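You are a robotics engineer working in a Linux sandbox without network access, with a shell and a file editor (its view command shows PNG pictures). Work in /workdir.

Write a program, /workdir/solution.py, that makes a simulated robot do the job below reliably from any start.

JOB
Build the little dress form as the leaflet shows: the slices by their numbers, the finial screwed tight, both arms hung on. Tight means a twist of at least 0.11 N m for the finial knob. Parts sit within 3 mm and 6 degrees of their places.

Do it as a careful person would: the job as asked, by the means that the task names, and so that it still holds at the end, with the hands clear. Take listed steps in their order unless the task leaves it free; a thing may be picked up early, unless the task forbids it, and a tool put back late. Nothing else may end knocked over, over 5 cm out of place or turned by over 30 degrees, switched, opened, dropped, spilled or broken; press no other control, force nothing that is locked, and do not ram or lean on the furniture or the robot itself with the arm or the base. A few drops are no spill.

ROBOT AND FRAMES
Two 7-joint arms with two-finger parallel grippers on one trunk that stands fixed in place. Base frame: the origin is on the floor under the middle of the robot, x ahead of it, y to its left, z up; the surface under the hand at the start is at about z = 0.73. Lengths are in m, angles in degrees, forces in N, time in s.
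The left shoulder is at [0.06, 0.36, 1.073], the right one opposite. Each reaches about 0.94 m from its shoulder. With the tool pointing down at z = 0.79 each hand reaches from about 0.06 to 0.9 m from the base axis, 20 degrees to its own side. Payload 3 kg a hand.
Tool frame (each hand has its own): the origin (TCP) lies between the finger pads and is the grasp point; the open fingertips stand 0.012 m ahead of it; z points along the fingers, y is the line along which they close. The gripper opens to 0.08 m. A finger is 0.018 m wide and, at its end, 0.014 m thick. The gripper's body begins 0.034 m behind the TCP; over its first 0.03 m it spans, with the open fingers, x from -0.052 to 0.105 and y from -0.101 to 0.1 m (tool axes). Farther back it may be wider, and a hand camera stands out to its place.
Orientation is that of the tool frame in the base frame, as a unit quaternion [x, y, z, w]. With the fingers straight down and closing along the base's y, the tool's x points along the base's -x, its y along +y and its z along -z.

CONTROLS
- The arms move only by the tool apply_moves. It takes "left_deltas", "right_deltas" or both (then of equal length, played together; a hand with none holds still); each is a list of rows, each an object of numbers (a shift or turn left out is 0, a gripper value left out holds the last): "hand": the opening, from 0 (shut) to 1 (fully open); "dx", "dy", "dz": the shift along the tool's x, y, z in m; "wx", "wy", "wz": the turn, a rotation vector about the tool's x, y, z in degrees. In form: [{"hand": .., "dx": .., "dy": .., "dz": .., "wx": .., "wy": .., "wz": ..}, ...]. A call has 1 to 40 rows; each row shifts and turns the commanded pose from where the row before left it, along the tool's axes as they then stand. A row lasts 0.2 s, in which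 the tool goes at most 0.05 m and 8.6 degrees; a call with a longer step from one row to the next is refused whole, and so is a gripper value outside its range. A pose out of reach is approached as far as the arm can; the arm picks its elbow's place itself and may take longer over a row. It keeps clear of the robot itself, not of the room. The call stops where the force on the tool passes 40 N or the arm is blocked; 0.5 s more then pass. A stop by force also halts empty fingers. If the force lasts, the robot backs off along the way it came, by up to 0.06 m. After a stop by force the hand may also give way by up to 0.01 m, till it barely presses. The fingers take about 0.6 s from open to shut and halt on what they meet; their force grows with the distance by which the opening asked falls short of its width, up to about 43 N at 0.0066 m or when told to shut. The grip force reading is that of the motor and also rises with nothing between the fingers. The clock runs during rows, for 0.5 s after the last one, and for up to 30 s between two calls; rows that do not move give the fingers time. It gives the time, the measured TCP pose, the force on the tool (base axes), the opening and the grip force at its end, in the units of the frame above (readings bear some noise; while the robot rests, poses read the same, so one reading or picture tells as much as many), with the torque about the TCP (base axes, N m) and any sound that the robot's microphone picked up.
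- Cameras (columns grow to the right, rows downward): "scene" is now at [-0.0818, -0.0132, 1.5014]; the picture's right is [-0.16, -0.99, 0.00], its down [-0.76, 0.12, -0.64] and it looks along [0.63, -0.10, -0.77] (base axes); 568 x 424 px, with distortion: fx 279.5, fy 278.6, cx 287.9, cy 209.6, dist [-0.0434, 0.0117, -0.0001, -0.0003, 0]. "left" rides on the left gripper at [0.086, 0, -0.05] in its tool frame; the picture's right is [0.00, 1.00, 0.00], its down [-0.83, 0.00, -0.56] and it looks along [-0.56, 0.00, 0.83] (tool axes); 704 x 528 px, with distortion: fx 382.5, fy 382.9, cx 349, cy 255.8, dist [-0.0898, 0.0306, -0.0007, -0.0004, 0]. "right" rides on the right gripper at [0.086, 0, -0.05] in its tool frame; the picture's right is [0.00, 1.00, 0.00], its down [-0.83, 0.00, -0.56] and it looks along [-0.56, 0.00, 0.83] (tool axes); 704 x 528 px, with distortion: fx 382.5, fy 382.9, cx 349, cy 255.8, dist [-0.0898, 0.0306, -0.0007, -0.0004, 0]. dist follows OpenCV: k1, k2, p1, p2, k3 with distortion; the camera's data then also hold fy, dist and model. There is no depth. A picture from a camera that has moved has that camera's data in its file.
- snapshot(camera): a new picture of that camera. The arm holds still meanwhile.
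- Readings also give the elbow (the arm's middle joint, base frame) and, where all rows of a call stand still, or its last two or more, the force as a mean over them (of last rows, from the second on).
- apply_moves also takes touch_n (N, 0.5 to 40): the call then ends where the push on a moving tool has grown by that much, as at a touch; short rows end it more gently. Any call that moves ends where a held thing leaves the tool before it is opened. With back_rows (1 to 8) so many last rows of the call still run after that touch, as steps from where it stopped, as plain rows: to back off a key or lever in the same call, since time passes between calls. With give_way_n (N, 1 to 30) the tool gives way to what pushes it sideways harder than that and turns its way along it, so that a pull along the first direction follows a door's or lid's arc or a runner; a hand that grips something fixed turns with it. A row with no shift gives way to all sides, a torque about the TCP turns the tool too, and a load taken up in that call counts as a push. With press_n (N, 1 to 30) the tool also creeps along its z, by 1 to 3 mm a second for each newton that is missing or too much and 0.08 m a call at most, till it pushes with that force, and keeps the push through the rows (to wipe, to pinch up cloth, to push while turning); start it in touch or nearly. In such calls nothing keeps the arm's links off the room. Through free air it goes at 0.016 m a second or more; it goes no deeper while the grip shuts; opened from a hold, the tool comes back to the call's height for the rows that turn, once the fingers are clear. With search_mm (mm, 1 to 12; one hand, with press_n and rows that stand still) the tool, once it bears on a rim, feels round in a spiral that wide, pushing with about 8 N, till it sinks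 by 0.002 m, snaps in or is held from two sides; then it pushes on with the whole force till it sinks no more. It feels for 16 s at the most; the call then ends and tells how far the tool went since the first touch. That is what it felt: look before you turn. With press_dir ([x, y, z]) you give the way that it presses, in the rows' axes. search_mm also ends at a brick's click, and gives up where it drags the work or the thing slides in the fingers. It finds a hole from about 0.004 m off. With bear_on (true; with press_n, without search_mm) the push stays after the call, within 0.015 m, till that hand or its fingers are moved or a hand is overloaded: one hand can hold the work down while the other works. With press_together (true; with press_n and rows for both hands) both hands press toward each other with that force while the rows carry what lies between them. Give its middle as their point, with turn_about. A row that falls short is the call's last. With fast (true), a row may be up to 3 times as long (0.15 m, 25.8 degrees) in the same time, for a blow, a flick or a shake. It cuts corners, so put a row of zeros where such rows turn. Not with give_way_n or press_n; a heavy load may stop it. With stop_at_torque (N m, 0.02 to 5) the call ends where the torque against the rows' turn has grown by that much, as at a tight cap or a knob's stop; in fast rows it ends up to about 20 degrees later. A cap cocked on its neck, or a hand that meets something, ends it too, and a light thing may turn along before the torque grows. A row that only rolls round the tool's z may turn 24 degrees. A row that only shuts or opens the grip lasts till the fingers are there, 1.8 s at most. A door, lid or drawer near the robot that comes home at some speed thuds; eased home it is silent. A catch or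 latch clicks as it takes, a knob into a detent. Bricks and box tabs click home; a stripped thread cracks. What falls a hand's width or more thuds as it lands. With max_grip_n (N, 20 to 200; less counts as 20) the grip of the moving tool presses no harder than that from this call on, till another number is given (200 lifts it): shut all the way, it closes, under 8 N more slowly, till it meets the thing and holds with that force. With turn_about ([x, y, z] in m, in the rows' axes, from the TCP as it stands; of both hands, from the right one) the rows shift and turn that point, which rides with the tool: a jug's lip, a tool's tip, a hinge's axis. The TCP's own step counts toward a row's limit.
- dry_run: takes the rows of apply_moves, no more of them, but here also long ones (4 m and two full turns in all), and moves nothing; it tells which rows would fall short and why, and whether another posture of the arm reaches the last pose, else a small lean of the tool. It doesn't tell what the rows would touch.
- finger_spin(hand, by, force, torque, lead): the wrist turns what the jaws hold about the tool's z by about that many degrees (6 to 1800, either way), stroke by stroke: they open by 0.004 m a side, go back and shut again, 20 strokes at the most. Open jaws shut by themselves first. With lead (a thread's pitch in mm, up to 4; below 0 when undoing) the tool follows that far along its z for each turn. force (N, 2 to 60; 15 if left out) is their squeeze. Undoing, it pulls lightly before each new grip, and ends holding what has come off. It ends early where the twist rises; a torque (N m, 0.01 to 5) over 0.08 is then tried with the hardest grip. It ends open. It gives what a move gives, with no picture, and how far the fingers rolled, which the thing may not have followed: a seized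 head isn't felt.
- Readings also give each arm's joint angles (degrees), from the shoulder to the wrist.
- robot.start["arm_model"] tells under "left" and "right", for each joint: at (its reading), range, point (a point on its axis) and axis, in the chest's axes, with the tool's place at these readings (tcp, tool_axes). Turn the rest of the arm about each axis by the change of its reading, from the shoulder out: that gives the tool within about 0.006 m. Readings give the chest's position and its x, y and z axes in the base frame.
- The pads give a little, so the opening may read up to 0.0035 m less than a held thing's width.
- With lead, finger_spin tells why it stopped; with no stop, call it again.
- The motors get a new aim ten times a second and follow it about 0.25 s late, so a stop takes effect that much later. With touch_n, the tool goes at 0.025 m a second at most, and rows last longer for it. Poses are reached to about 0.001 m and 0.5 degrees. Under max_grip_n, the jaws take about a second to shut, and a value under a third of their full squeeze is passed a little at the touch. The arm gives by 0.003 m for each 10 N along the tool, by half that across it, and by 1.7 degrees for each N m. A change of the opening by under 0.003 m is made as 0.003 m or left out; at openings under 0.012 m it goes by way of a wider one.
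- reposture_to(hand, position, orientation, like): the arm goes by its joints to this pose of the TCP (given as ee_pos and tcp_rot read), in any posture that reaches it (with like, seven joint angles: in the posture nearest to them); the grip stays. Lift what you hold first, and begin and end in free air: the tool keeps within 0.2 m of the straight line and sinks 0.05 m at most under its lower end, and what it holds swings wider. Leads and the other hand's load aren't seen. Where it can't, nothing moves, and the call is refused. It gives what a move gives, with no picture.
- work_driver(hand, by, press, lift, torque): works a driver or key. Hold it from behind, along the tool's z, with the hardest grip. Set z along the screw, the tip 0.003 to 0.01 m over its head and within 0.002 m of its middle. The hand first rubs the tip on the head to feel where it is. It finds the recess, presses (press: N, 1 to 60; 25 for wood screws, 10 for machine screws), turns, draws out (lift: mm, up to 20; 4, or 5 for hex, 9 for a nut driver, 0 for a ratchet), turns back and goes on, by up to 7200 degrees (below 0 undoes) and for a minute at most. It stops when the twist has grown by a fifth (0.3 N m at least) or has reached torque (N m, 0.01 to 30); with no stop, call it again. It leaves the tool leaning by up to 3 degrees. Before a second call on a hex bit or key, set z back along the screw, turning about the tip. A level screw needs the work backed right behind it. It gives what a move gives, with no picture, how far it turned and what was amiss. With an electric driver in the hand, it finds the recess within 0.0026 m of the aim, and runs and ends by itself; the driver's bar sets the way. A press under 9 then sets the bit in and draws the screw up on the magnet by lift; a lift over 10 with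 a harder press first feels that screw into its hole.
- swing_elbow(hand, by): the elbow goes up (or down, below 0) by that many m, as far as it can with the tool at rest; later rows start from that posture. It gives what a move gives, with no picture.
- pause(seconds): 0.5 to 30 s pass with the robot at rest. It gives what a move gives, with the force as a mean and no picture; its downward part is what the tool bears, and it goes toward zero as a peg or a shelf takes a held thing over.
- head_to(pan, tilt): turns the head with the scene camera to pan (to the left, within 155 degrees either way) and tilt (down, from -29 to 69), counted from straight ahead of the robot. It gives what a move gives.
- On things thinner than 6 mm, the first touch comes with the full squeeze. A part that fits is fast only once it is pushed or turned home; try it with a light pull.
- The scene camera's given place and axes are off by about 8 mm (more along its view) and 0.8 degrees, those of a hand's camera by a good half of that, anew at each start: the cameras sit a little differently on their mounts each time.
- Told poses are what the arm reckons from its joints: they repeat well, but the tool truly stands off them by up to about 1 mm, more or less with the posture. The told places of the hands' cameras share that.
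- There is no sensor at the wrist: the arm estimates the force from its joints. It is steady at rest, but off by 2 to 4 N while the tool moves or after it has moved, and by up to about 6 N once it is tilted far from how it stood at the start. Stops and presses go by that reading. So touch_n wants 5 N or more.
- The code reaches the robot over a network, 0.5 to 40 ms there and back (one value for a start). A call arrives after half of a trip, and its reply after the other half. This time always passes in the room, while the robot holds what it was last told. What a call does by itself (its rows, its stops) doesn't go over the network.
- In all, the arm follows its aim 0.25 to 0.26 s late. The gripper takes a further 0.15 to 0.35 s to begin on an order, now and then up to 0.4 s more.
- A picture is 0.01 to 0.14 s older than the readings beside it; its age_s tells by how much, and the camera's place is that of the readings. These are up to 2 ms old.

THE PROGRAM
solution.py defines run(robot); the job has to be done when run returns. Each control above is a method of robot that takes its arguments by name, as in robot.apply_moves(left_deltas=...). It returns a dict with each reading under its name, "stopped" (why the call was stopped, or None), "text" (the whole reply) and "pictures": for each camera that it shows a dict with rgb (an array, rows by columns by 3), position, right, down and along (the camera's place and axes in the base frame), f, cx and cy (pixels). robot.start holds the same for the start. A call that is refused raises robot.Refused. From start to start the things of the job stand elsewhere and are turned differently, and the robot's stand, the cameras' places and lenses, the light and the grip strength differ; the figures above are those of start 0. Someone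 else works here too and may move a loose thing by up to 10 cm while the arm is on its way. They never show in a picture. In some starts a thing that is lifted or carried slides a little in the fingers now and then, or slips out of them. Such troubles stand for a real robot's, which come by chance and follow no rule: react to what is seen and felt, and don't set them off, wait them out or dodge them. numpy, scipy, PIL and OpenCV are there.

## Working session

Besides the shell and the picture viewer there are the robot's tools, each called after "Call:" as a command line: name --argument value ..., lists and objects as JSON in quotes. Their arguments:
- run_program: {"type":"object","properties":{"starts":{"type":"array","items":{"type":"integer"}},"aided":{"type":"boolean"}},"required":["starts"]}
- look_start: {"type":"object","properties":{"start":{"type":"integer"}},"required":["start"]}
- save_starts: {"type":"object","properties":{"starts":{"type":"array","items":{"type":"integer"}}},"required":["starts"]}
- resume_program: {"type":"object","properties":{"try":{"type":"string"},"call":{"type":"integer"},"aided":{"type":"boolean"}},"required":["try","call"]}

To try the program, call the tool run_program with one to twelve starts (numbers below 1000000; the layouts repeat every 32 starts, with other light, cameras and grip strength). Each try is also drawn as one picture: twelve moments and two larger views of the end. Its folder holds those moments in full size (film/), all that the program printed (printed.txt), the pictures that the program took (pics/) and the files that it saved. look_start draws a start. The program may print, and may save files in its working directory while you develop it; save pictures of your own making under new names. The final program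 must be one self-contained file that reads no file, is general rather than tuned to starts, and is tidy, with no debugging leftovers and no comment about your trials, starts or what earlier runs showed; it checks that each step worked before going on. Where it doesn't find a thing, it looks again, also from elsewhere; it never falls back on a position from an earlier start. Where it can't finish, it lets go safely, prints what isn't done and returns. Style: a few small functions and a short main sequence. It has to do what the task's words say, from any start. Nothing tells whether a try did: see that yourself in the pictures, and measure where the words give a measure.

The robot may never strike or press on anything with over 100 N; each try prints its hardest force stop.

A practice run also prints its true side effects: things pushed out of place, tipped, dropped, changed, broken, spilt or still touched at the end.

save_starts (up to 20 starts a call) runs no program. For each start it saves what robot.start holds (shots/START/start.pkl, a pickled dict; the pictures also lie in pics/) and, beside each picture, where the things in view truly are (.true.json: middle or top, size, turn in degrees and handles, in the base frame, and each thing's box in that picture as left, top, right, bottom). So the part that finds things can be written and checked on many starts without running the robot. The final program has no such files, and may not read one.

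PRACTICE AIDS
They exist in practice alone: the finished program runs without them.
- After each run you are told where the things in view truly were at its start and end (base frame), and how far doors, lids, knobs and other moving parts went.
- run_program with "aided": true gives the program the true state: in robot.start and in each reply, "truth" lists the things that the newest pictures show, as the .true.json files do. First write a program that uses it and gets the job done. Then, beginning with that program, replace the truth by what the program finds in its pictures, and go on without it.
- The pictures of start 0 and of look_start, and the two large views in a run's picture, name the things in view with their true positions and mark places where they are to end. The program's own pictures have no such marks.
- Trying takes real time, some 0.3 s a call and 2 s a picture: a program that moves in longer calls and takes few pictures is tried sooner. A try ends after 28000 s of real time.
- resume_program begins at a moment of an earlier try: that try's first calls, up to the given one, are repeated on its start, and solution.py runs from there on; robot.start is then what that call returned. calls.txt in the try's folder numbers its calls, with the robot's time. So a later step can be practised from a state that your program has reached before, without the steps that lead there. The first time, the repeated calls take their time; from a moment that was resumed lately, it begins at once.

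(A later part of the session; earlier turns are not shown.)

Call:
run_program --starts '[1,4,5,8,9,11,15,16,20,25,26,28]' --aided true

```text
start 1: the program ran to its end; ended at 37 s after 25 calls; force stops 0; side effects: none; picture: runs/007_start1/film.png
truly, at the start (base frame, m): dress form stand middle [0.496, -0.126, 0.78], turned 25.0 degrees; hem slice middle [0.563, -0.288, 0.753], turned -84.0 degrees; hip slice middle [0.301, 0.198, 0.753], turned -145.0 degrees; belly slice middle [0.453, -0.436, 0.753], turned 136.0 degrees; waist slice middle [0.551, 0.124, 0.753], turned -10.0 degrees; midriff slice middle [0.349, -0.327, 0.753], turned 154.0 degrees; rib slice middle [0.566, 0.239, 0.753], turned -66.0 degrees; bust slice middle [0.483, 0.026, 0.753], turned 0.0 degrees; shoulder slice middle [0.285, -0.497, 0.754], turned 85.0 degrees; form neck middle [0.347, 0.295, 0.759], turned -70.0 degrees; neck disc middle [0.311, -0.119, 0.749], turned -89.0 degrees; form arm middle [0.534, -0.519, 0.797], turned -89.0 degrees; form arm middle [0.531, -0.42, 0.797], turned 91.0 degrees; finial knob middle [0.267, -0.148, 0.75], turned -32.0 degrees; green work board middle [0.426, -0.116, 0.782], turned -89.0 degrees; dress form leaflet middle [0.75, -0.11, 0.863], turned -91.0 degrees
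truly, at the end (base frame, m): dress form stand middle [0.496, -0.126, 0.78], turned 25.0 degrees; hem slice middle [0.563, -0.288, 0.753], turned -84.0 degrees; hip slice middle [0.301, 0.198, 0.753], turned -145.0 degrees; belly slice middle [0.453, -0.436, 0.753], turned 136.0 degrees; waist slice middle [0.551, 0.124, 0.753], turned -10.0 degrees; midriff slice middle [0.349, -0.327, 0.753], turned 154.0 degrees; rib slice middle [0.566, 0.239, 0.753], turned -66.0 degrees; bust slice middle [0.483, 0.026, 0.753], turned 0.0 degrees; shoulder slice middle [0.285, -0.497, 0.754], turned 85.0 degrees; form neck middle [0.347, 0.295, 0.759], turned -70.0 degrees; neck disc middle [0.311, -0.119, 0.749], turned -89.0 degrees; form arm middle [0.534, -0.519, 0.797], turned -89.0 degrees; form arm middle [0.531, -0.42, 0.797], turned 91.0 degrees; finial knob middle [0.267, -0.148, 0.75], turned -32.0 degrees; folded toddler sweatshirt middle [0.574, 0.6, 0.768], turned -89.0 degrees
left [0.36 0.46 1.12] [ 0.7 -0.2  0.5] [0. 0. 0.] None [11.0, -49.2, -23.5, 150.4, -18.1, 77.0, -0.6]
right [ 0.36 -0.46  1.12] [0.8 0.  0.3] [0. 0. 0.] None [-7.9, -45.4, -8.6, 151.0, -6.3, 74.1, -12.3]
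left [0.345 0.214 1.002] [ 0.7 -0.2  0.3] [-0.21 -0.02 -0.25] None [28.9, -31.3, -3.6, 158.4, 2.3, 61.1, 24.8]
left [ 0.351 -0.023  1.002] [ 0.4 -0.4  0.3] [ 0.21 -0.12  0.15] None [40.0, -3.0, 10.9, 131.6, 7.8, 58.4, 36.3]
left [0.357 0.099 0.897] [-0.5 -0.   0.3] [ 0.03 -0.02 -0.19] None [44.7, -8.1, -2.7, 161.6, 19.6, 19.1, -56.0]
left [0.359 0.082 0.921] [ 0.4 -0.4  0. ] [-0.08 -0.04 -0.14] None [35.0, 4.9, 0.4, 135.2, 19.4, 68.2, 23.8]
left [0.336 0.101 0.905] [ 0.2  0.5 -0.2] [ 0.07  0.18 -0.17] None [-1.6, -14.1, 49.0, 157.4, 10.4, 35.7, 117.8]
left [0.36 0.46 1.12] [1.2 0.4 0.5] [ 0.   -0.11  0.  ] None [1.4, -46.9, -16.2, 150.9, -12.1, 75.1, -6.7]
right [ 0.357 -0.446  1.002] [0.4 0.1 0.3] [-0.22 -0.14 -0.13] None [-7.3, -33.6, -7.9, 159.8, -7.1, 62.6, -9.8]
right [ 0.353 -0.209  1.002] [0.4 0.1 0.6] [-0.01  0.24 -0.13] None [13.5, -29.3, 12.6, 156.3, 9.5, 61.9, 8.8]
right [ 0.361 -0.332  0.897] [0.3 0.6 0.5] [-0.01 -0.03  0.43] None [-2.8, -23.5, 8.1, 173.7, 28.4, 29.9, -99.6]
right [ 0.366 -0.318  0.921] [0.2 0.5 0.2] [-0.06 -0.04  0.22] None [-25.1, -8.0, 31.5, 149.2, 7.2, 70.0, 0.7]
right [ 0.347 -0.335  0.905] [-0.  -0.6  0.7] [-0.14  0.09  0.18] None [-31.5, -38.6, 53.2, 173.7, 40.2, 39.5, 61.7]
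right [ 0.36 -0.46  1.12] [ 1.2 -1.2  0.5] [-0.11  0.    0.11] None [-28.1, -45.2, 7.7, 151.1, 5.8, 74.0, -24.2]

start 4: the program ran to its end; ended at 40 s after 25 calls; force stops 0; side effects: none; picture: runs/007_start4/film.png
truly, at the start (base frame, m): dress form stand middle [0.739, -0.095, 0.78], turned -89.0 degrees; hem slice middle [0.742, -0.254, 0.753], turned 110.0 degrees; hip slice middle [0.618, 0.299, 0.753], turned -99.0 degrees; belly slice middle [0.718, -0.441, 0.753], turned 45.0 degrees; waist slice middle [0.849, 0.062, 0.753], turned 123.0 degrees; midriff slice middle [0.601, -0.284, 0.753], turned 173.0 degrees; rib slice middle [0.722, 0.243, 0.753], turned -52.0 degrees; bust slice middle [0.688, 0.09, 0.753], turned 91.0 degrees; shoulder slice middle [0.582, -0.419, 0.754], turned 23.0 degrees; form neck middle [0.776, 0.144, 0.759], turned -52.0 degrees; neck disc middle [0.6, -0.061, 0.749], turned -89.0 degrees; form arm middle [0.825, -0.461, 0.797], turned -89.0 degrees; form arm middle [0.822, -0.361, 0.797], turned 91.0 degrees; finial knob middle [0.595, 0.16, 0.75], turned 88.0 degrees; green work board middle [0.715, -0.058, 0.782], turned -89.0 degrees
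truly, at the end (base frame, m): dress form stand middle [0.739, -0.095, 0.78], turned -89.0 degrees; hem slice middle [0.742, -0.254, 0.753], turned 110.0 degrees; hip slice middle [0.618, 0.299, 0.753], turned -99.0 degrees; belly slice middle [0.718, -0.441, 0.753], turned 45.0 degrees; waist slice middle [0.849, 0.062, 0.753], turned 123.0 degrees; midriff slice middle [0.601, -0.284, 0.753], turned 173.0 degrees; rib slice middle [0.722, 0.243, 0.753], turned -52.0 degrees; bust slice middle [0.688, 0.09, 0.753], turned 91.0 degrees; shoulder slice middle [0.582, -0.419, 0.754], turned 23.0 degrees; form neck middle [0.776, 0.144, 0.759], turned -52.0 degrees; neck disc middle [0.6, -0.061, 0.749], turned -89.0 degrees; form arm middle [0.825, -0.461, 0.797], turned -89.0 degrees; form arm middle [0.822, -0.361, 0.797], turned 91.0 degrees; finial knob middle [0.595, 0.16, 0.75], turned 88.0 degrees
left [0.36 0.46 1.12] [ 0.3 -0.2 -0.2] [-0.    0.   -0.11] None [2.3, -46.8, -16.8, 150.6, -12.5, 75.3, -6.1]
right [ 0.36 -0.46  1.12] [ 0.9 -0.9  0.7] [-0.    0.11 -0.11] None [-6.5, -45.4, -9.9, 151.0, -7.3, 74.2, -11.6]
left [0.634 0.272 1.002] [-0.2  1.5 -0.3] [-0.23 -0.14 -0.02] None [15.0, 14.5, -7.2, 108.3, 3.1, 66.5, 6.4]
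left [0.64  0.035 1.002] [ 0.1  0.8 -0.5] [-0.1   0.25  0.12] None [26.9, 29.3, 2.0, 85.7, 2.0, 73.9, 17.8]
left [0.646 0.157 0.897] [ 0.   0.2 -0.7] [ 0.18  0.31 -0.04] None [6.1, 23.9, 12.0, 115.4, 7.7, 36.8, -69.1]
left [0.648 0.14  0.921] [-0.1 -0.  -0.4] [-0.11  0.07 -0.03] None [19.0, 43.9, -2.3, 73.4, 10.5, 94.0, 14.7]
left [0.625 0.159 0.905] [-0.1 -0.  -1. ] [0.19 0.41 0.14] None [40.5, 22.8, -20.7, 115.4, 3.6, 44.2, 98.5]
left [0.36 0.46 1.12] [-0.1 -0.2 -0.2] [-0.11 -0.11  0.  ] None [26.9, -55.9, -34.6, 149.2, -28.4, 82.3, 9.8]
right [ 0.646 -0.388  1.002] [-0.2 -0.2  0. ] [ 0.11 -0.25  0.01] None [1.2, 15.3, -4.1, 107.1, 0.6, 66.6, -3.2]
right [ 0.642 -0.151  1.002] [ 0.5  0.6 -0.2] [ 0.12  0.02 -0.  ] None [14.6, 20.9, 5.4, 98.9, -0.5, 69.4, 10.1]
right [ 0.65  -0.274  0.897] [ 0.4 -0.3 -0.6] [-0.03 -0.02  0.19] None [-8.1, 21.3, 14.9, 119.4, 8.4, 37.3, -80.7]
right [ 0.655 -0.26   0.921] [-0.1 -0.6  0.3] [-0.03  0.07  0.11] None [8.9, 39.5, -1.2, 80.7, 5.0, 91.8, 6.6]
right [ 0.636 -0.277  0.905] [-0.4  0.3 -0.2] [-0.23  0.   -0.14] None [26.6, 19.3, -17.7, 120.6, 0.0, 40.6, 89.6]
right [ 0.36 -0.46  1.12] [ 0.9 -0.7  1.3] [ 0.11  0.   -0.  ] None [18.6, -52.1, -29.2, 150.1, -23.2, 79.1, 4.2]

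start 5: the program ran to its end; ended at 38 s after 25 calls; force stops 0; side effects: none; picture: runs/007_start5/film.png
truly, at the start (base frame, m): dress form stand middle [0.685, 0.09, 0.78], turned -116.0 degrees; hem slice middle [0.709, -0.159, 0.753], turned -83.0 degrees; hip slice middle [0.525, 0.443, 0.753], turned 72.0 degrees; belly slice middle [0.606, -0.332, 0.753], turned -68.0 degrees; waist slice middle [0.711, 0.24, 0.753], turned 92.0 degrees; midriff slice middle [0.54, -0.215, 0.753], turned -42.0 degrees; rib slice middle [0.772, 0.487, 0.752], turned 106.0 degrees; bust slice middle [0.611, 0.306, 0.753], turned -68.0 degrees; shoulder slice middle [0.483, -0.334, 0.754], turned -132.0 degrees; form neck middle [0.487, 0.119, 0.759], turned -69.0 degrees; neck disc middle [0.506, 0.045, 0.749], turned -91.0 degrees; form arm middle [0.713, -0.364, 0.797], turned -91.0 degrees; form arm middle [0.715, -0.265, 0.797], turned 89.0 degrees; finial knob middle [0.638, -0.106, 0.75], turned 11.0 degrees; green work board middle [0.621, 0.042, 0.782], turned -91.0 degrees
truly, at the end (base frame, m): dress form stand middle [0.685, 0.09, 0.78], turned -116.0 degrees; hem slice middle [0.709, -0.159, 0.753], turned -83.0 degrees; hip slice middle [0.525, 0.443, 0.753], turned 72.0 degrees; belly slice middle [0.606, -0.332, 0.753], turned -68.0 degrees; waist slice middle [0.711, 0.24, 0.753], turned 92.0 degrees; midriff slice middle [0.54, -0.215, 0.753], turned -42.0 degrees; rib slice middle [0.772, 0.487, 0.752], turned 106.0 degrees; bust slice middle [0.611, 0.306, 0.753], turned -68.0 degrees; shoulder slice middle [0.483, -0.334, 0.754], turned -132.0 degrees; form neck middle [0.487, 0.119, 0.759], turned -69.0 degrees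; neck disc middle [0.506, 0.045, 0.749], turned -91.0 degrees; form arm middle [0.713, -0.364, 0.797], turned -91.0 degrees; form arm middle [0.715, -0.265, 0.797], turned 89.0 degrees; finial knob middle [0.638, -0.106, 0.75], turned 11.0 degrees
left [0.36 0.46 1.12] [ 0.7 -0.8  0.5] [0. 0. 0.] None [-5.1, -45.7, -10.8, 151.0, -8.0, 74.3, -10.5]
right [ 0.36 -0.46  1.12] [1.  0.2 0.3] [-0.    0.   -0.11] None [0.1, -46.6, -15.0, 150.9, -11.3, 74.9, -7.5]
left [0.552 0.372 1.002] [-0.5 -0.9  0.4] [ 0.11 -0.02  0.12] None [3.1, 0.2, -4.3, 127.4, -0.2, 61.6, -1.3]
left [0.548 0.135 1.002] [-0.2 -1.3  0.2] [-0.  -0.1 -0.1] None [15.9, 7.4, 8.5, 118.3, 1.3, 63.2, 13.9]
left [0.556 0.258 0.897] [-0.7 -0.1  0.9] [-0.05  0.05 -0.18] None [1.8, 8.5, 8.5, 138.2, 17.5, 30.8, -84.5]
left [0.561 0.244 0.921] [-0.4 -0.6  0.5] [ 0.22 -0.15  0.06] None [12.2, 23.6, -1.4, 107.1, 6.5, 80.9, 7.8]
left [0.542 0.261 0.905] [1.5 0.2 0. ] [0.16 0.09 0.15] None [23.7, 6.3, -10.9, 138.7, -7.8, 35.5, 99.2]
left [0.36 0.46 1.12] [ 0.4 -0.2  0.9] [ 0.11 -0.11  0.11] None [19.5, -52.4, -29.8, 150.0, -23.5, 79.2, 4.6]
right [ 0.54  -0.288  1.002] [0.1 0.1 0.4] [-0.01 -0.25  0.11] None [12.5, -1.2, -4.3, 129.1, 1.3, 61.0, 7.5]
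right [ 0.546 -0.051  1.002] [-0.   0.6  0.2] [-0.01  0.13 -0.01] None [24.4, 13.5, 7.6, 109.9, 1.9, 65.4, 21.1]
right [ 0.552 -0.173  0.897] [ 0.3  0.1 -0.3] [ 0.02  0.05 -0.14] None [7.5, 10.8, 12.1, 135.6, 14.7, 29.3, -73.4]
right [ 0.554 -0.156  0.921] [ 0.  -0.3 -0.3] [-0.25 -0.15  0.05] None [20.3, 26.0, -1.7, 103.2, 10.8, 81.6, 14.1]
right [ 0.531 -0.175  0.905] [ 0.1  0.1 -0.5] [-0.07  0.18  0.17] None [35.3, 8.7, -12.7, 134.9, -5.9, 37.9, 107.6]
right [ 0.36 -0.46  1.12] [ 0.3 -0.3  0.9] [-0.11 -0.23  0.23] None [24.8, -55.0, -33.5, 149.6, -27.1, 81.2, 8.6]

start 8: the program ran to its end; ended at 37 s after 25 calls; force stops 0; side effects: none; picture: runs/007_start8/film.png
truly, at the start (base frame, m): dress form stand middle [0.726, -0.072, 0.78], turned -180.0 degrees; hem slice middle [0.699, -0.21, 0.753], turned -112.0 degrees; hip slice middle [0.486, 0.257, 0.753], turned -14.0 degrees; belly slice middle [0.632, -0.355, 0.753], turned -10.0 degrees; waist slice middle [0.741, 0.173, 0.753], turned -85.0 degrees; midriff slice middle [0.492, -0.236, 0.753], turned -70.0 degrees; rib slice middle [0.642, 0.348, 0.753], turned 103.0 degrees; bust slice middle [0.592, 0.146, 0.753], turned -86.0 degrees; shoulder slice middle [0.479, -0.337, 0.754], turned -158.0 degrees; form neck middle [0.547, 0.472, 0.743], turned 178.0 degrees; neck disc middle [0.51, -0.01, 0.749], turned -90.0 degrees; form arm middle [0.725, -0.415, 0.797], turned -90.0 degrees; form arm middle [0.725, -0.315, 0.797], turned 90.0 degrees; finial knob middle [0.486, 0.041, 0.75], turned -129.0 degrees; green work board middle [0.625, -0.01, 0.782], turned -90.0 degrees
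truly, at the end (base frame, m): dress form stand middle [0.726, -0.072, 0.78], turned -180.0 degrees; hem slice middle [0.699, -0.21, 0.753], turned -112.0 degrees; hip slice middle [0.486, 0.257, 0.753], turned -14.0 degrees; belly slice middle [0.632, -0.355, 0.753], turned -10.0 degrees; waist slice middle [0.741, 0.173, 0.753], turned -85.0 degrees; midriff slice middle [0.492, -0.236, 0.753], turned -70.0 degrees; rib slice middle [0.642, 0.348, 0.753], turned 103.0 degrees; bust slice middle [0.592, 0.146, 0.753], turned -86.0 degrees; shoulder slice middle [0.479, -0.337, 0.754], turned -158.0 degrees; form neck middle [0.547, 0.472, 0.743], turned 178.0 degrees; neck disc middle [0.51, -0.01, 0.749], turned -90.0 degrees; form arm middle [0.725, -0.415, 0.797], turned -90.0 degrees; form arm middle [0.725, -0.315, 0.797], turned 90.0 degrees; finial knob middle [0.486, 0.041, 0.75], turned -129.0 degrees
left [0.36 0.46 1.12] [ 0.1 -0.6  0. ] [-0.    0.   -0.11] None [-5.1, -45.6, -10.8, 150.9, -8.0, 74.3, -10.5]
right [ 0.36 -0.46  1.12] [ 1.1 -0.6  0.5] [0. 0. 0.] None [-5.5, -45.7, -10.7, 151.0, -7.9, 74.3, -10.9]
left [0.55  0.32  1.002] [-0.  0. -0.] [0.22 0.2  0.13] None [4.9, 0.1, -0.5, 127.3, 1.0, 61.9, 3.8]
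left [0.551 0.083 1.002] [ 0.6 -0.5 -0.5] [-0.12  0.13  0.23] None [17.8, 11.6, 11.4, 112.6, 0.7, 64.9, 18.7]
left [0.558 0.206 0.897] [-0.1  0.2 -0.4] [-0.27 -0.06  0.08] None [1.4, 10.3, 14.4, 136.3, 14.5, 29.6, -76.8]
left [0.562 0.19  0.921] [ 0.5  0.2 -0.5] [ 0.11 -0.15  0.03] None [12.9, 25.5, 3.1, 104.0, 7.3, 81.6, 13.0]
left [0.541 0.208 0.905] [-0.1  0.6 -0.8] [0.32 0.08 0.14] None [26.1, 7.9, -7.5, 136.0, -7.8, 37.0, 104.7]
left [0.36 0.46 1.12] [ 0.4  0.6 -0.1] [ 0.23 -0.11  0.34] None [19.6, -52.5, -29.9, 149.8, -23.6, 79.4, 4.5]
right [ 0.55  -0.34   1.002] [-0.   0.1 -0. ] [-0.11 -0.14 -0.12] None [3.7, -0.2, -1.6, 127.8, 0.5, 61.5, 1.8]
right [ 0.551 -0.103  1.002] [ 0.3  0.2 -0.2] [0.09 0.02 0.34] None [16.7, 10.1, 10.7, 114.7, 0.9, 64.3, 17.1]
right [ 0.558 -0.226  0.897] [ 0.4  0.1 -0.2] [-0.06 -0.19  0.03] None [1.1, 9.6, 12.6, 136.9, 16.1, 30.2, -80.3]
right [ 0.562 -0.21   0.921] [ 0.4 -0.9 -0.3] [ 0.   -0.04 -0.  ] None [12.4, 24.8, 1.7, 105.1, 6.8, 81.6, 11.2]
right [ 0.541 -0.228  0.905] [ 0.2 -0.7 -0.6] [-0.16  0.25  0.18] None [24.6, 7.1, -8.2, 137.3, -7.6, 36.4, 102.7]
right [ 0.36 -0.46  1.12] [ 1.6 -0.7 -0.3] [-0.23 -0.11  0.11] None [18.9, -52.4, -29.5, 149.9, -23.2, 79.4, 4.4]

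start 9: the program ran to its end; ended at 38 s after 25 calls; force stops 0; side effects: none; picture: runs/007_start9/film.png
truly, at the start (base frame, m): dress form stand middle [0.8, 0.03, 0.78], turned -111.0 degrees; hem slice middle [0.772, -0.165, 0.753], turned -6.0 degrees; hip slice middle [0.594, 0.391, 0.753], turned 162.0 degrees; belly slice middle [0.674, -0.341, 0.753], turned 64.0 degrees; waist slice middle [0.838, 0.288, 0.753], turned 52.0 degrees; midriff slice middle [0.596, -0.169, 0.753], turned -97.0 degrees; rib slice middle [0.767, 0.446, 0.753], turned -24.0 degrees; bust slice middle [0.739, 0.307, 0.753], turned 1.0 degrees; shoulder slice middle [0.571, -0.32, 0.754], turned 52.0 degrees; form neck middle [0.738, 0.244, 0.759], turned 146.0 degrees; neck disc middle [0.61, 0.04, 0.749], turned -90.0 degrees; form arm middle [0.825, -0.365, 0.797], turned -90.0 degrees; form arm middle [0.825, -0.265, 0.797], turned 90.0 degrees; finial knob middle [0.735, 0.16, 0.75], turned -162.0 degrees; green work board middle [0.725, 0.04, 0.782], turned -90.0 degrees
truly, at the end (base frame, m): dress form stand middle [0.8, 0.03, 0.78], turned -111.0 degrees; hem slice middle [0.772, -0.165, 0.753], turned -6.0 degrees; hip slice middle [0.594, 0.391, 0.753], turned 162.0 degrees; belly slice middle [0.674, -0.341, 0.753], turned 64.0 degrees; waist slice middle [0.838, 0.288, 0.753], turned 52.0 degrees; midriff slice middle [0.596, -0.169, 0.753], turned -97.0 degrees; rib slice middle [0.767, 0.446, 0.753], turned -24.0 degrees; bust slice middle [0.739, 0.307, 0.753], turned 1.0 degrees; shoulder slice middle [0.571, -0.32, 0.754], turned 52.0 degrees; form neck middle [0.738, 0.244, 0.759], turned 146.0 degrees; neck disc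 middle [0.61, 0.04, 0.749], turned -90.0 degrees; form arm middle [0.825, -0.365, 0.797], turned -90.0 degrees; form arm middle [0.825, -0.265, 0.797], turned 90.0 degrees; finial knob middle [0.735, 0.16, 0.75], turned -162.0 degrees
left [0.36 0.46 1.12] [-0.2  0.3 -0.1] [-0.11  0.    0.11] None [-4.1, -45.6, -11.7, 150.8, -8.7, 74.4, -10.0]
right [ 0.36 -0.46  1.12] [-0.2 -0.2  0.3] [-0.    0.   -0.11] None [-7.0, -45.2, -9.3, 150.9, -6.9, 74.1, -11.8]
left [0.65  0.37  1.002] [ 0.  -0.7  0.2] [-0.11 -0.02 -0.12] None [4.4, 16.1, -5.7, 105.9, 1.5, 67.2, -1.8]
left [0.651 0.133 1.002] [-0.2 -1.4  0.5] [-0.02  0.01  0.24] None [17.5, 23.6, 3.7, 94.8, 0.3, 70.7, 10.7]
left [0.658 0.256 0.897] [-0.5  0.1 -0.7] [ 0.11  0.22 -0.03] None [-5.5, 22.7, 14.2, 117.2, 7.8, 37.9, -78.6]
left [0.662 0.24  0.921] [ 0.3 -0.6 -0.1] [-0.14 -0.15  0.08] None [11.0, 41.3, -1.9, 77.6, 6.0, 92.8, 7.7]
left [0.641 0.258 0.905] [-0.2 -0.1 -0.8] [ 0.22  0.   -0.02] None [31.5, 20.9, -21.1, 118.6, 2.3, 41.7, 89.9]
left [0.36 0.46 1.12] [-0.3 -0.2  0. ] [-0.11 -0.11  0.  ] None [21.1, -53.0, -30.8, 149.8, -24.6, 79.9, 5.9]
right [ 0.65  -0.29   1.002] [-0.4 -0.4 -0. ] [ 0.01  0.09 -0.11] None [4.2, 16.8, 2.4, 104.8, 0.4, 67.6, 6.3]
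right [ 0.651 -0.053  1.002] [ 0.6 -0.8  0.4] [-0.13  0.23 -0.02] None [18.5, 29.9, 10.3, 85.5, -2.1, 74.0, 18.6]
right [ 0.658 -0.176  0.897] [ 0.3 -0.4 -0.7] [0.05 0.04 0.1 ] None [-5.7, 25.9, 22.1, 114.2, 0.7, 37.0, -66.5]
right [ 0.662 -0.16   0.921] [ 0.3 -0.2 -0.8] [-0.11 -0.04 -0.03] None [11.8, 45.5, 5.5, 70.7, 5.0, 94.9, 15.9]
right [ 0.641 -0.178  0.905] [-0.3 -0.6 -0.6] [-0.07  0.02 -0.15] None [30.6, 23.1, -12.7, 113.7, -1.2, 44.6, 99.6]
right [ 0.36 -0.46  1.12] [ 0.8 -1.   0.4] [0.   0.11 0.11] None [17.0, -51.3, -28.1, 149.9, -22.0, 78.8, 3.2]

start 11: the program ran to its end; ended at 36 s after 25 calls; force stops 0; side effects: none; picture: runs/007_start11/film.png
truly, at the start (base frame, m): dress form stand middle [0.517, -0.027, 0.78], turned 18.0 degrees; hem slice middle [0.531, -0.207, 0.753], turned 72.0 degrees; hip slice middle [0.349, 0.438, 0.753], turned -102.0 degrees; belly slice middle [0.446, -0.376, 0.753], turned -112.0 degrees; waist slice middle [0.528, 0.138, 0.753], turned 152.0 degrees; midriff slice middle [0.3, -0.22, 0.753], turned 170.0 degrees; rib slice middle [0.58, 0.358, 0.753], turned -167.0 degrees; bust slice middle [0.441, 0.311, 0.753], turned -88.0 degrees; shoulder slice middle [0.318, -0.337, 0.754], turned 88.0 degrees; form neck middle [0.262, -0.099, 0.759], turned -83.0 degrees; neck disc middle [0.307, 0.003, 0.749], turned -92.0 degrees; form arm middle [0.508, -0.409, 0.797], turned -92.0 degrees; form arm middle [0.511, -0.309, 0.797], turned 88.0 degrees; finial knob middle [0.403, 0.14, 0.75], turned 79.0 degrees; dress form leaflet middle [0.764, -0.021, 0.863], turned -83.0 degrees; green work board middle [0.422, -0.001, 0.782], turned -92.0 degrees
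truly, at the end (base frame, m): dress form stand middle [0.517, -0.027, 0.78], turned 18.0 degrees; hem slice middle [0.531, -0.207, 0.753], turned 72.0 degrees; hip slice middle [0.349, 0.438, 0.753], turned -102.0 degrees; belly slice middle [0.446, -0.376, 0.753], turned -112.0 degrees; waist slice middle [0.528, 0.138, 0.753], turned 152.0 degrees; midriff slice middle [0.3, -0.22, 0.753], turned 170.0 degrees; rib slice middle [0.58, 0.358, 0.753], turned -167.0 degrees; bust slice middle [0.441, 0.311, 0.753], turned -88.0 degrees; shoulder slice middle [0.318, -0.337, 0.754], turned 88.0 degrees; form neck middle [0.262, -0.099, 0.759], turned -83.0 degrees; neck disc middle [0.307, 0.003, 0.749], turned -92.0 degrees; form arm middle [0.508, -0.409, 0.797], turned -92.0 degrees; form arm middle [0.511, -0.309, 0.797], turned 88.0 degrees; finial knob middle [0.403, 0.14, 0.75], turned 79.0 degrees
left [0.36 0.46 1.12] [ 0.5 -0.1  0.5] [-0.   -0.11 -0.11] None [-3.4, -45.9, -12.3, 151.0, -9.1, 74.4, -9.5]
right [ 0.36 -0.46  1.12] [ 0.6 -0.1  0.2] [-0.    0.   -0.11] None [-8.6, -45.2, -8.1, 151.0, -6.0, 74.0, -12.7]
left [0.358 0.329 1.002] [-0.1  0.1  0.8] [ 0.11 -0.02  0.01] None [5.9, -34.9, -0.5, 161.0, 0.8, 63.0, 5.1]
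left [0.351 0.092 1.002] [ 0.2 -0.2  0.2] [-0.02 -0.1   0.13] None [21.9, -17.7, 18.7, 146.1, 11.7, 59.2, 22.6]
left [0.359 0.216 0.897] [0.1 0.6 0.3] [ 0.13 -0.11 -0.12] None [33.9, -18.9, -10.5, 171.5, 15.7, 21.9, -70.4]
left [0.366 0.202 0.921] [-0.1  0.4 -0.3] [ 0.08 -0.04  0.14] None [18.3, -2.6, 3.2, 144.5, 12.3, 69.0, 13.7]
left [0.348 0.22  0.905] [ 0.2 -0.  -0.2] [-0.09  0.03  0.16] None [7.3, -21.9, 24.1, 168.7, 6.0, 33.6, 104.5]
left [0.36 0.46 1.12] [ 0.5 -0.1  0.4] [-0.11  0.    0.  ] None [10.3, -49.0, -23.0, 150.5, -17.7, 76.8, -1.0]
right [ 0.335 -0.331  1.002] [ 0.5 -0.8  0.3] [ 0.02  0.09 -0.23] None [0.9, -40.4, 4.7, 164.4, 4.0, 65.3, 2.0]
right [ 0.345 -0.094  1.002] [1.1 0.1 0.8] [0.22 0.15 0.  ] None [16.3, -19.4, 24.6, 146.9, 14.3, 60.1, 20.9]
right [ 0.351 -0.215  0.897] [ 1.   0.7 -0.2] [-0.19  0.14  0.13] None [30.1, -20.3, -4.8, 172.8, 18.9, 22.5, -71.5]
right [ 0.352 -0.197  0.921] [ 0.3 -0.4  0.5] [ 0.14  0.07 -0.08] None [13.2, -4.3, 9.8, 146.6, 13.5, 68.6, 14.2]
right [ 0.327 -0.217  0.905] [-0.9 -1.  -0.4] [-0.15  0.09  0.02] None [4.6, -27.2, 32.0, 171.6, 15.3, 35.1, 100.5]
right [ 0.36 -0.46  1.12] [ 0.8 -0.7  0.5] [ 0.11 -0.11 -0.11] None [3.4, -47.2, -17.7, 150.8, -13.5, 75.4, -5.5]

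start 15: the program ran to its end; ended at 38 s after 25 calls; force stops 0; side effects: none; picture: runs/007_start15/film.png
truly, at the start (base frame, m): dress form stand middle [0.541, -0.047, 0.78], turned 0.0 degrees; hem slice middle [0.64, -0.312, 0.753], turned -15.0 degrees; hip slice middle [0.414, 0.164, 0.753], turned 177.0 degrees; belly slice middle [0.552, -0.477, 0.753], turned -122.0 degrees; waist slice middle [0.661, 0.07, 0.753], turned -53.0 degrees; midriff slice middle [0.455, -0.344, 0.753], turned -130.0 degrees; rib slice middle [0.689, 0.277, 0.752], turned -173.0 degrees; bust slice middle [0.532, 0.091, 0.753], turned -18.0 degrees; shoulder slice middle [0.401, -0.477, 0.754], turned -19.0 degrees; form neck middle [0.656, 0.205, 0.759], turned 16.0 degrees; neck disc middle [0.406, -0.105, 0.749], turned -90.0 degrees; form arm middle [0.623, -0.509, 0.797], turned -90.0 degrees; form arm middle [0.622, -0.409, 0.797], turned 90.0 degrees; finial knob middle [0.368, -0.031, 0.75], turned 25.0 degrees; green work board middle [0.521, -0.104, 0.782], turned -90.0 degrees; dress form leaflet middle [0.839, -0.06, 0.863], turned -86.0 degrees
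truly, at the end (base frame, m): dress form stand middle [0.541, -0.047, 0.78], turned 0.0 degrees; hem slice middle [0.64, -0.312, 0.753], turned -15.0 degrees; hip slice middle [0.414, 0.164, 0.753], turned 177.0 degrees; belly slice middle [0.552, -0.477, 0.753], turned -122.0 degrees; waist slice middle [0.661, 0.07, 0.753], turned -53.0 degrees; midriff slice middle [0.455, -0.344, 0.753], turned -130.0 degrees; rib slice middle [0.689, 0.277, 0.752], turned -173.0 degrees; bust slice middle [0.532, 0.091, 0.753], turned -18.0 degrees; shoulder slice middle [0.401, -0.477, 0.754], turned -19.0 degrees; form neck middle [0.656, 0.205, 0.759], turned 16.0 degrees; neck disc middle [0.406, -0.105, 0.749], turned -90.0 degrees; form arm middle [0.623, -0.509, 0.797], turned -90.0 degrees; form arm middle [0.622, -0.409, 0.797], turned 90.0 degrees; finial knob middle [0.368, -0.031, 0.75], turned 25.0 degrees
left [0.36 0.46 1.12] [ 0.1  0.2 -0.3] [0. 0. 0.] None [2.0, -46.7, -16.5, 150.6, -12.4, 75.3, -6.3]
right [ 0.36 -0.46  1.12] [ 0.3 -0.3  0.4] [-0.11  0.11  0.  ] None [-9.7, -45.0, -7.2, 150.9, -5.2, 74.0, -13.4]
left [0.446 0.226 1.002] [ 0.5 -0.2  0.4] [-0.1  -0.02 -0.24] None [16.8, -14.1, 1.3, 143.5, 3.5, 59.4, 16.2]
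left [ 0.447 -0.011  1.002] [ 0.3 -0.1 -0.2] [0.01 0.13 0.01] None [28.1, 6.7, 14.6, 119.5, 3.8, 62.0, 30.7]
left [0.454 0.112 0.897] [ 0.  -0.1 -0.1] [-0.11 -0.04 -0.01] None [20.0, 2.1, 12.0, 148.2, 19.3, 23.6, -65.3]
left [0.458 0.096 0.921] [ 0.4  0.2 -1. ] [0.08 0.07 0.14] None [21.9, 16.2, 6.4, 119.0, 13.6, 74.2, 21.3]
left [0.437 0.114 0.905] [-0.4  0.6 -0.7] [ 0.22  0.   -0.02] None [124.6, 40.3, -87.1, 141.9, 48.2, 50.3, 80.9]
left [0.36 0.46 1.12] [1.3 0.2 0.2] [-0.11  0.11 -0.11] None [122.2, 53.0, -149.4, 149.8, 24.3, 80.0, -42.6]
right [ 0.446 -0.434  1.002] [0.1 0.1 0.4] [-0.13 -0.02  0.22] None [-6.2, -16.6, -4.0, 145.9, -3.1, 59.9, -8.0]
right [ 0.447 -0.197  1.002] [0.1 0.  0.4] [-0.22 -0.23  0.08] None [9.0, -12.4, 12.8, 141.4, 5.4, 59.6, 8.3]
right [ 0.454 -0.32   0.897] [0.5 0.6 0. ] [ 0.02 -0.11  0.02] None [14.4, -7.1, -10.2, 157.9, 20.4, 27.8, -93.7]
right [ 0.458 -0.304  0.921] [ 0.6 -0.4  0.5] [0.11 0.07 0.03] None [9.5, 7.1, -3.1, 131.7, 3.8, 73.5, 4.2]
right [ 0.437 -0.322  0.905] [-0.  -0.6 -0.6] [-0.08  0.18  0.01] None [3.0, -11.0, 3.9, 160.0, -9.5, 30.9, 95.0]
right [ 0.36 -0.46  1.12] [ 1.4 -0.4  0.3] [-0.11 -0.11  0.11] None [10.6, -49.2, -23.3, 150.5, -17.8, 76.9, -0.9]

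start 16: the program ran to its end; ended at 38 s after 25 calls; force stops 0; side effects: none; picture: runs/007_start16/film.png
truly, at the start (base frame, m): dress form stand middle [0.536, -0.091, 0.78], turned 149.0 degrees; hem slice middle [0.615, -0.286, 0.753], turned 14.0 degrees; hip slice middle [0.415, 0.214, 0.753], turned -12.0 degrees; belly slice middle [0.538, -0.434, 0.753], turned 83.0 degrees; waist slice middle [0.591, 0.066, 0.753], turned -173.0 degrees; midriff slice middle [0.385, -0.359, 0.753], turned 1.0 degrees; rib slice middle [0.576, 0.298, 0.753], turned -103.0 degrees; bust slice middle [0.484, 0.113, 0.753], turned 157.0 degrees; shoulder slice middle [0.431, -0.461, 0.754], turned -127.0 degrees; form neck middle [0.67, -0.108, 0.759], turned 54.0 degrees; neck disc middle [0.402, -0.114, 0.749], turned -90.0 degrees; form arm middle [0.617, -0.519, 0.797], turned -90.0 degrees; form arm middle [0.616, -0.419, 0.797], turned 90.0 degrees; finial knob middle [0.787, -0.375, 0.741], turned 172.0 degrees; green work board middle [0.517, -0.114, 0.782], turned -90.0 degrees; dress form leaflet middle [0.848, -0.027, 0.863], turned -85.0 degrees
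truly, at the end (base frame, m): dress form stand middle [0.536, -0.091, 0.78], turned 149.0 degrees; hem slice middle [0.615, -0.286, 0.753], turned 14.0 degrees; hip slice middle [0.415, 0.214, 0.753], turned -12.0 degrees; belly slice middle [0.538, -0.434, 0.753], turned 83.0 degrees; waist slice middle [0.591, 0.066, 0.753], turned -173.0 degrees; midriff slice middle [0.385, -0.359, 0.753], turned 1.0 degrees; rib slice middle [0.576, 0.298, 0.753], turned -103.0 degrees; bust slice middle [0.484, 0.113, 0.753], turned 157.0 degrees; shoulder slice middle [0.431, -0.461, 0.754], turned -127.0 degrees; form neck middle [0.67, -0.108, 0.759], turned 54.0 degrees; neck disc middle [0.402, -0.114, 0.749], turned -90.0 degrees; form arm middle [0.617, -0.519, 0.797], turned -90.0 degrees; form arm middle [0.616, -0.419, 0.797], turned 90.0 degrees; finial knob middle [0.787, -0.375, 0.741], turned 172.0 degrees
left [0.36 0.46 1.12] [0.7 0.  0.2] [0. 0. 0.] None [5.1, -47.6, -19.0, 150.6, -14.3, 75.7, -4.4]
right [ 0.36 -0.46  1.12] [0.7 0.2 0.3] [0. 0. 0.] None [-5.9, -45.6, -10.2, 151.0, -7.6, 74.3, -11.1]
left [0.442 0.216 1.002] [ 0.8 -0.6  0.3] [-0.01 -0.25  0.11] None [20.9, -14.3, -1.3, 143.7, 3.1, 59.2, 17.8]
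left [ 0.443 -0.021  1.002] [ 0.6 -0.7  0.2] [-0.2   0.15 -0.23] None [31.9, 7.3, 11.9, 118.6, 3.9, 62.2, 31.9]
left [0.45  0.102 0.897] [-0.1 -0.4  0.1] [ 0.19 -0.01 -0.2 ] None [23.2, 2.4, 10.1, 147.8, 19.1, 23.6, -63.7]
left [0.454 0.086 0.921] [ 0.2 -0.5  0.7] [-0.11  0.07 -0.03] None [27.9, 16.4, 1.4, 118.7, 15.3, 74.4, 21.4]
left [0.433 0.104 0.905] [ 0.3  1.  -0.1] [ 0.22  0.   -0.02] None [125.1, 34.8, -86.0, 142.2, 42.6, 46.7, 86.2]
left [0.36 0.46 1.12] [ 1.4 -0.3  0.9] [-0.    0.11 -0.23] None [122.7, 52.9, -149.6, 149.9, 24.1, 79.8, -42.1]
right [ 0.442 -0.444  1.002] [ 0.3 -0.3 -0.1] [-0.11 -0.14 -0.01] None [-2.3, -17.3, -9.4, 146.2, -5.0, 59.9, -8.1]
right [ 0.443 -0.207  1.002] [ 0.6  0.4 -0.3] [ 0.01  0.01 -0.13] None [13.0, -13.4, 8.0, 142.4, 4.1, 60.0, 8.2]
right [ 0.45  -0.33   0.897] [ 0.6 -0.1 -0.5] [-0.12  0.06  0.03] None [18.8, -8.0, -16.5, 158.6, 17.6, 28.0, -93.1]
right [ 0.454 -0.314  0.921] [ 0.1 -0.1  0.2] [-0.25 -0.04  0.05] None [13.0, 6.4, -7.8, 132.6, 4.0, 73.2, 2.9]
right [ 0.433 -0.332  0.905] [-0.1 -0.9 -0.7] [-0.01  0.27 -0.15] None [5.2, -11.8, -0.1, 160.9, -10.9, 30.9, 94.3]
right [ 0.36 -0.46  1.12] [ 0.9 -0.4  0. ] [0. 0. 0.] None [14.3, -50.4, -26.0, 150.1, -20.2, 78.0, 1.4]

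start 20: the program ran to its end; ended at 37 s after 25 calls; force stops 0; side effects: none; picture: runs/007_start20/film.png
truly, at the start (base frame, m): dress form stand middle [0.595, -0.01, 0.78], turned -90.0 degrees; hem slice middle [0.692, -0.192, 0.753], turned 124.0 degrees; hip slice middle [0.495, 0.287, 0.753], turned -15.0 degrees; belly slice middle [0.577, -0.387, 0.753], turned -167.0 degrees; waist slice middle [0.709, 0.093, 0.753], turned 94.0 degrees; midriff slice middle [0.531, -0.229, 0.753], turned 135.0 degrees; rib slice middle [0.749, 0.271, 0.751], turned -18.0 degrees; bust slice middle [0.62, 0.21, 0.753], turned -11.0 degrees; shoulder slice middle [0.434, -0.326, 0.754], turned 96.0 degrees; form neck middle [0.517, -0.142, 0.759], turned -32.0 degrees; neck disc middle [0.46, -0.01, 0.749], turned -90.0 degrees; form arm middle [0.675, -0.415, 0.797], turned -90.0 degrees; form arm middle [0.675, -0.315, 0.797], turned 90.0 degrees; finial knob middle [0.722, -0.038, 0.75], turned -158.0 degrees; green work board middle [0.575, -0.01, 0.782], turned -90.0 degrees; dress form leaflet middle [0.911, -0.041, 0.863], turned -91.0 degrees
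truly, at the end (base frame, m): dress form stand middle [0.595, -0.01, 0.78], turned -90.0 degrees; hem slice middle [0.692, -0.192, 0.753], turned 124.0 degrees; hip slice middle [0.495, 0.287, 0.753], turned -15.0 degrees; belly slice middle [0.577, -0.387, 0.753], turned -167.0 degrees; waist slice middle [0.709, 0.093, 0.753], turned 94.0 degrees; midriff slice middle [0.531, -0.229, 0.753], turned 135.0 degrees; rib slice middle [0.749, 0.271, 0.751], turned -18.0 degrees; bust slice middle [0.62, 0.21, 0.753], turned -11.0 degrees; shoulder slice middle [0.434, -0.326, 0.754], turned 96.0 degrees; form neck middle [0.517, -0.142, 0.759], turned -32.0 degrees; neck disc middle [0.46, -0.01, 0.749], turned -90.0 degrees; form arm middle [0.675, -0.415, 0.797], turned -90.0 degrees; form arm middle [0.675, -0.315, 0.797], turned 90.0 degrees; finial knob middle [0.722, -0.038, 0.75], turned -158.0 degrees
left [0.36 0.46 1.12] [ 0.1  0.  -0.4] [ 0.11  0.   -0.  ] None [-0.8, -46.2, -14.4, 150.7, -10.6, 74.8, -8.0]
right [ 0.36 -0.46  1.12] [ 0.4 -0.6 -0.1] [0. 0. 0.] None [-5.2, -45.6, -10.9, 150.9, -8.0, 74.3, -10.7]
left [0.5   0.32  1.002] [-0.2  0.1 -0.4] [0.11 0.2  0.01] None [10.1, -8.1, -5.1, 136.9, 0.2, 60.5, 4.9]
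left [0.501 0.083 1.002] [ 0.5 -0.3 -0.1] [-0.01  0.12  0.24] None [22.4, 4.5, 8.8, 122.0, 3.0, 62.3, 19.5]
left [0.508 0.206 0.897] [ 0.2 -0.3 -0. ] [-0.01 -0.11  0.14] None [13.0, 3.6, 5.1, 145.3, 20.5, 27.4, -79.9]
left [0.512 0.19  0.921] [ 0.4  0.3 -0.6] [-0.03 -0.04  0.11] None [20.7, 18.2, -3.8, 115.5, 10.2, 77.6, 11.7]
left [0.491 0.208 0.905] [-0.1  0.1 -0.5] [ 0.34  0.4  -0.03] None [28.5, 1.3, -8.1, 144.9, -9.1, 34.8, 107.9]
left [0.36 0.46 1.12] [ 0.3  0.2 -0.2] [ 0.   -0.23  0.  ] None [22.9, -54.0, -32.1, 149.7, -25.8, 80.5, 7.1]
right [ 0.5   -0.34   1.002] [ 0.4 -0.1 -0.2] [ 0.11 -0.14  0.01] None [3.9, -8.5, -1.5, 137.4, 0.1, 60.2, 2.5]
right [ 0.501 -0.103  1.002] [ 0.6 -0.  -0.2] [0.22 0.15 0.  ] None [16.8, 2.8, 12.6, 124.1, 2.6, 61.9, 18.0]
right [ 0.508 -0.226  0.897] [ 0.5 -0.1 -0.4] [0.06 0.2  0.1 ] None [8.8, 2.9, 6.9, 146.1, 20.0, 27.8, -81.7]
right [ 0.512 -0.21   0.921] [ 0.6 -0.3 -0.2] [-0.03  0.21  0.11] None [13.8, 17.5, 1.4, 116.6, 7.9, 77.6, 11.5]
right [ 0.491 -0.228  0.905] [-0.8 -0.2  0.1] [-0.23  0.17  0.11] None [20.0, 0.4, -2.1, 146.3, -10.0, 34.2, 106.3]
right [ 0.36 -0.46  1.12] [ 0.9 -0.8  0.1] [ 0.   -0.23  0.  ] None [18.1, -52.0, -28.9, 150.1, -22.8, 78.9, 3.9]

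start 25: the program ran to its end; ended at 37 s after 25 calls; force stops 0; side effects: none; picture: runs/007_start25/film.png
truly, at the start (base frame, m): dress form stand middle [0.576, -0.047, 0.78], turned 173.0 degrees; hem slice middle [0.754, -0.074, 0.753], turned 169.0 degrees; hip slice middle [0.477, 0.401, 0.753], turned -79.0 degrees; belly slice middle [0.652, -0.322, 0.753], turned 20.0 degrees; waist slice middle [0.793, 0.366, 0.751], turned -124.0 degrees; midriff slice middle [0.534, -0.174, 0.753], turned -97.0 degrees; rib slice middle [0.701, 0.463, 0.753], turned 176.0 degrees; bust slice middle [0.607, 0.248, 0.753], turned -141.0 degrees; shoulder slice middle [0.499, -0.26, 0.754], turned 9.0 degrees; form neck middle [0.551, 0.414, 0.759], turned 39.0 degrees; neck disc middle [0.512, 0.055, 0.749], turned -89.0 degrees; form arm middle [0.737, -0.345, 0.797], turned -89.0 degrees; form arm middle [0.734, -0.245, 0.797], turned 91.0 degrees; finial knob middle [0.82, 0.166, 0.741], turned -25.0 degrees; green work board middle [0.627, 0.057, 0.782], turned -89.0 degrees
truly, at the end (base frame, m): dress form stand middle [0.576, -0.047, 0.78], turned 173.0 degrees; hem slice middle [0.754, -0.074, 0.753], turned 169.0 degrees; hip slice middle [0.477, 0.401, 0.753], turned -79.0 degrees; belly slice middle [0.652, -0.322, 0.753], turned 20.0 degrees; waist slice middle [0.793, 0.366, 0.751], turned -124.0 degrees; midriff slice middle [0.534, -0.174, 0.753], turned -97.0 degrees; rib slice middle [0.701, 0.463, 0.753], turned 176.0 degrees; bust slice middle [0.607, 0.248, 0.753], turned -141.0 degrees; shoulder slice middle [0.499, -0.26, 0.754], turned 9.0 degrees; form neck middle [0.551, 0.414, 0.759], turned 39.0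 degrees; neck disc middle [0.512, 0.055, 0.749], turned -89.0 degrees; form arm middle [0.737, -0.345, 0.797], turned -89.0 degrees; form arm middle [0.734, -0.245, 0.797], turned 91.0 degrees; finial knob middle [0.82, 0.166, 0.741], turned -25.0 degrees
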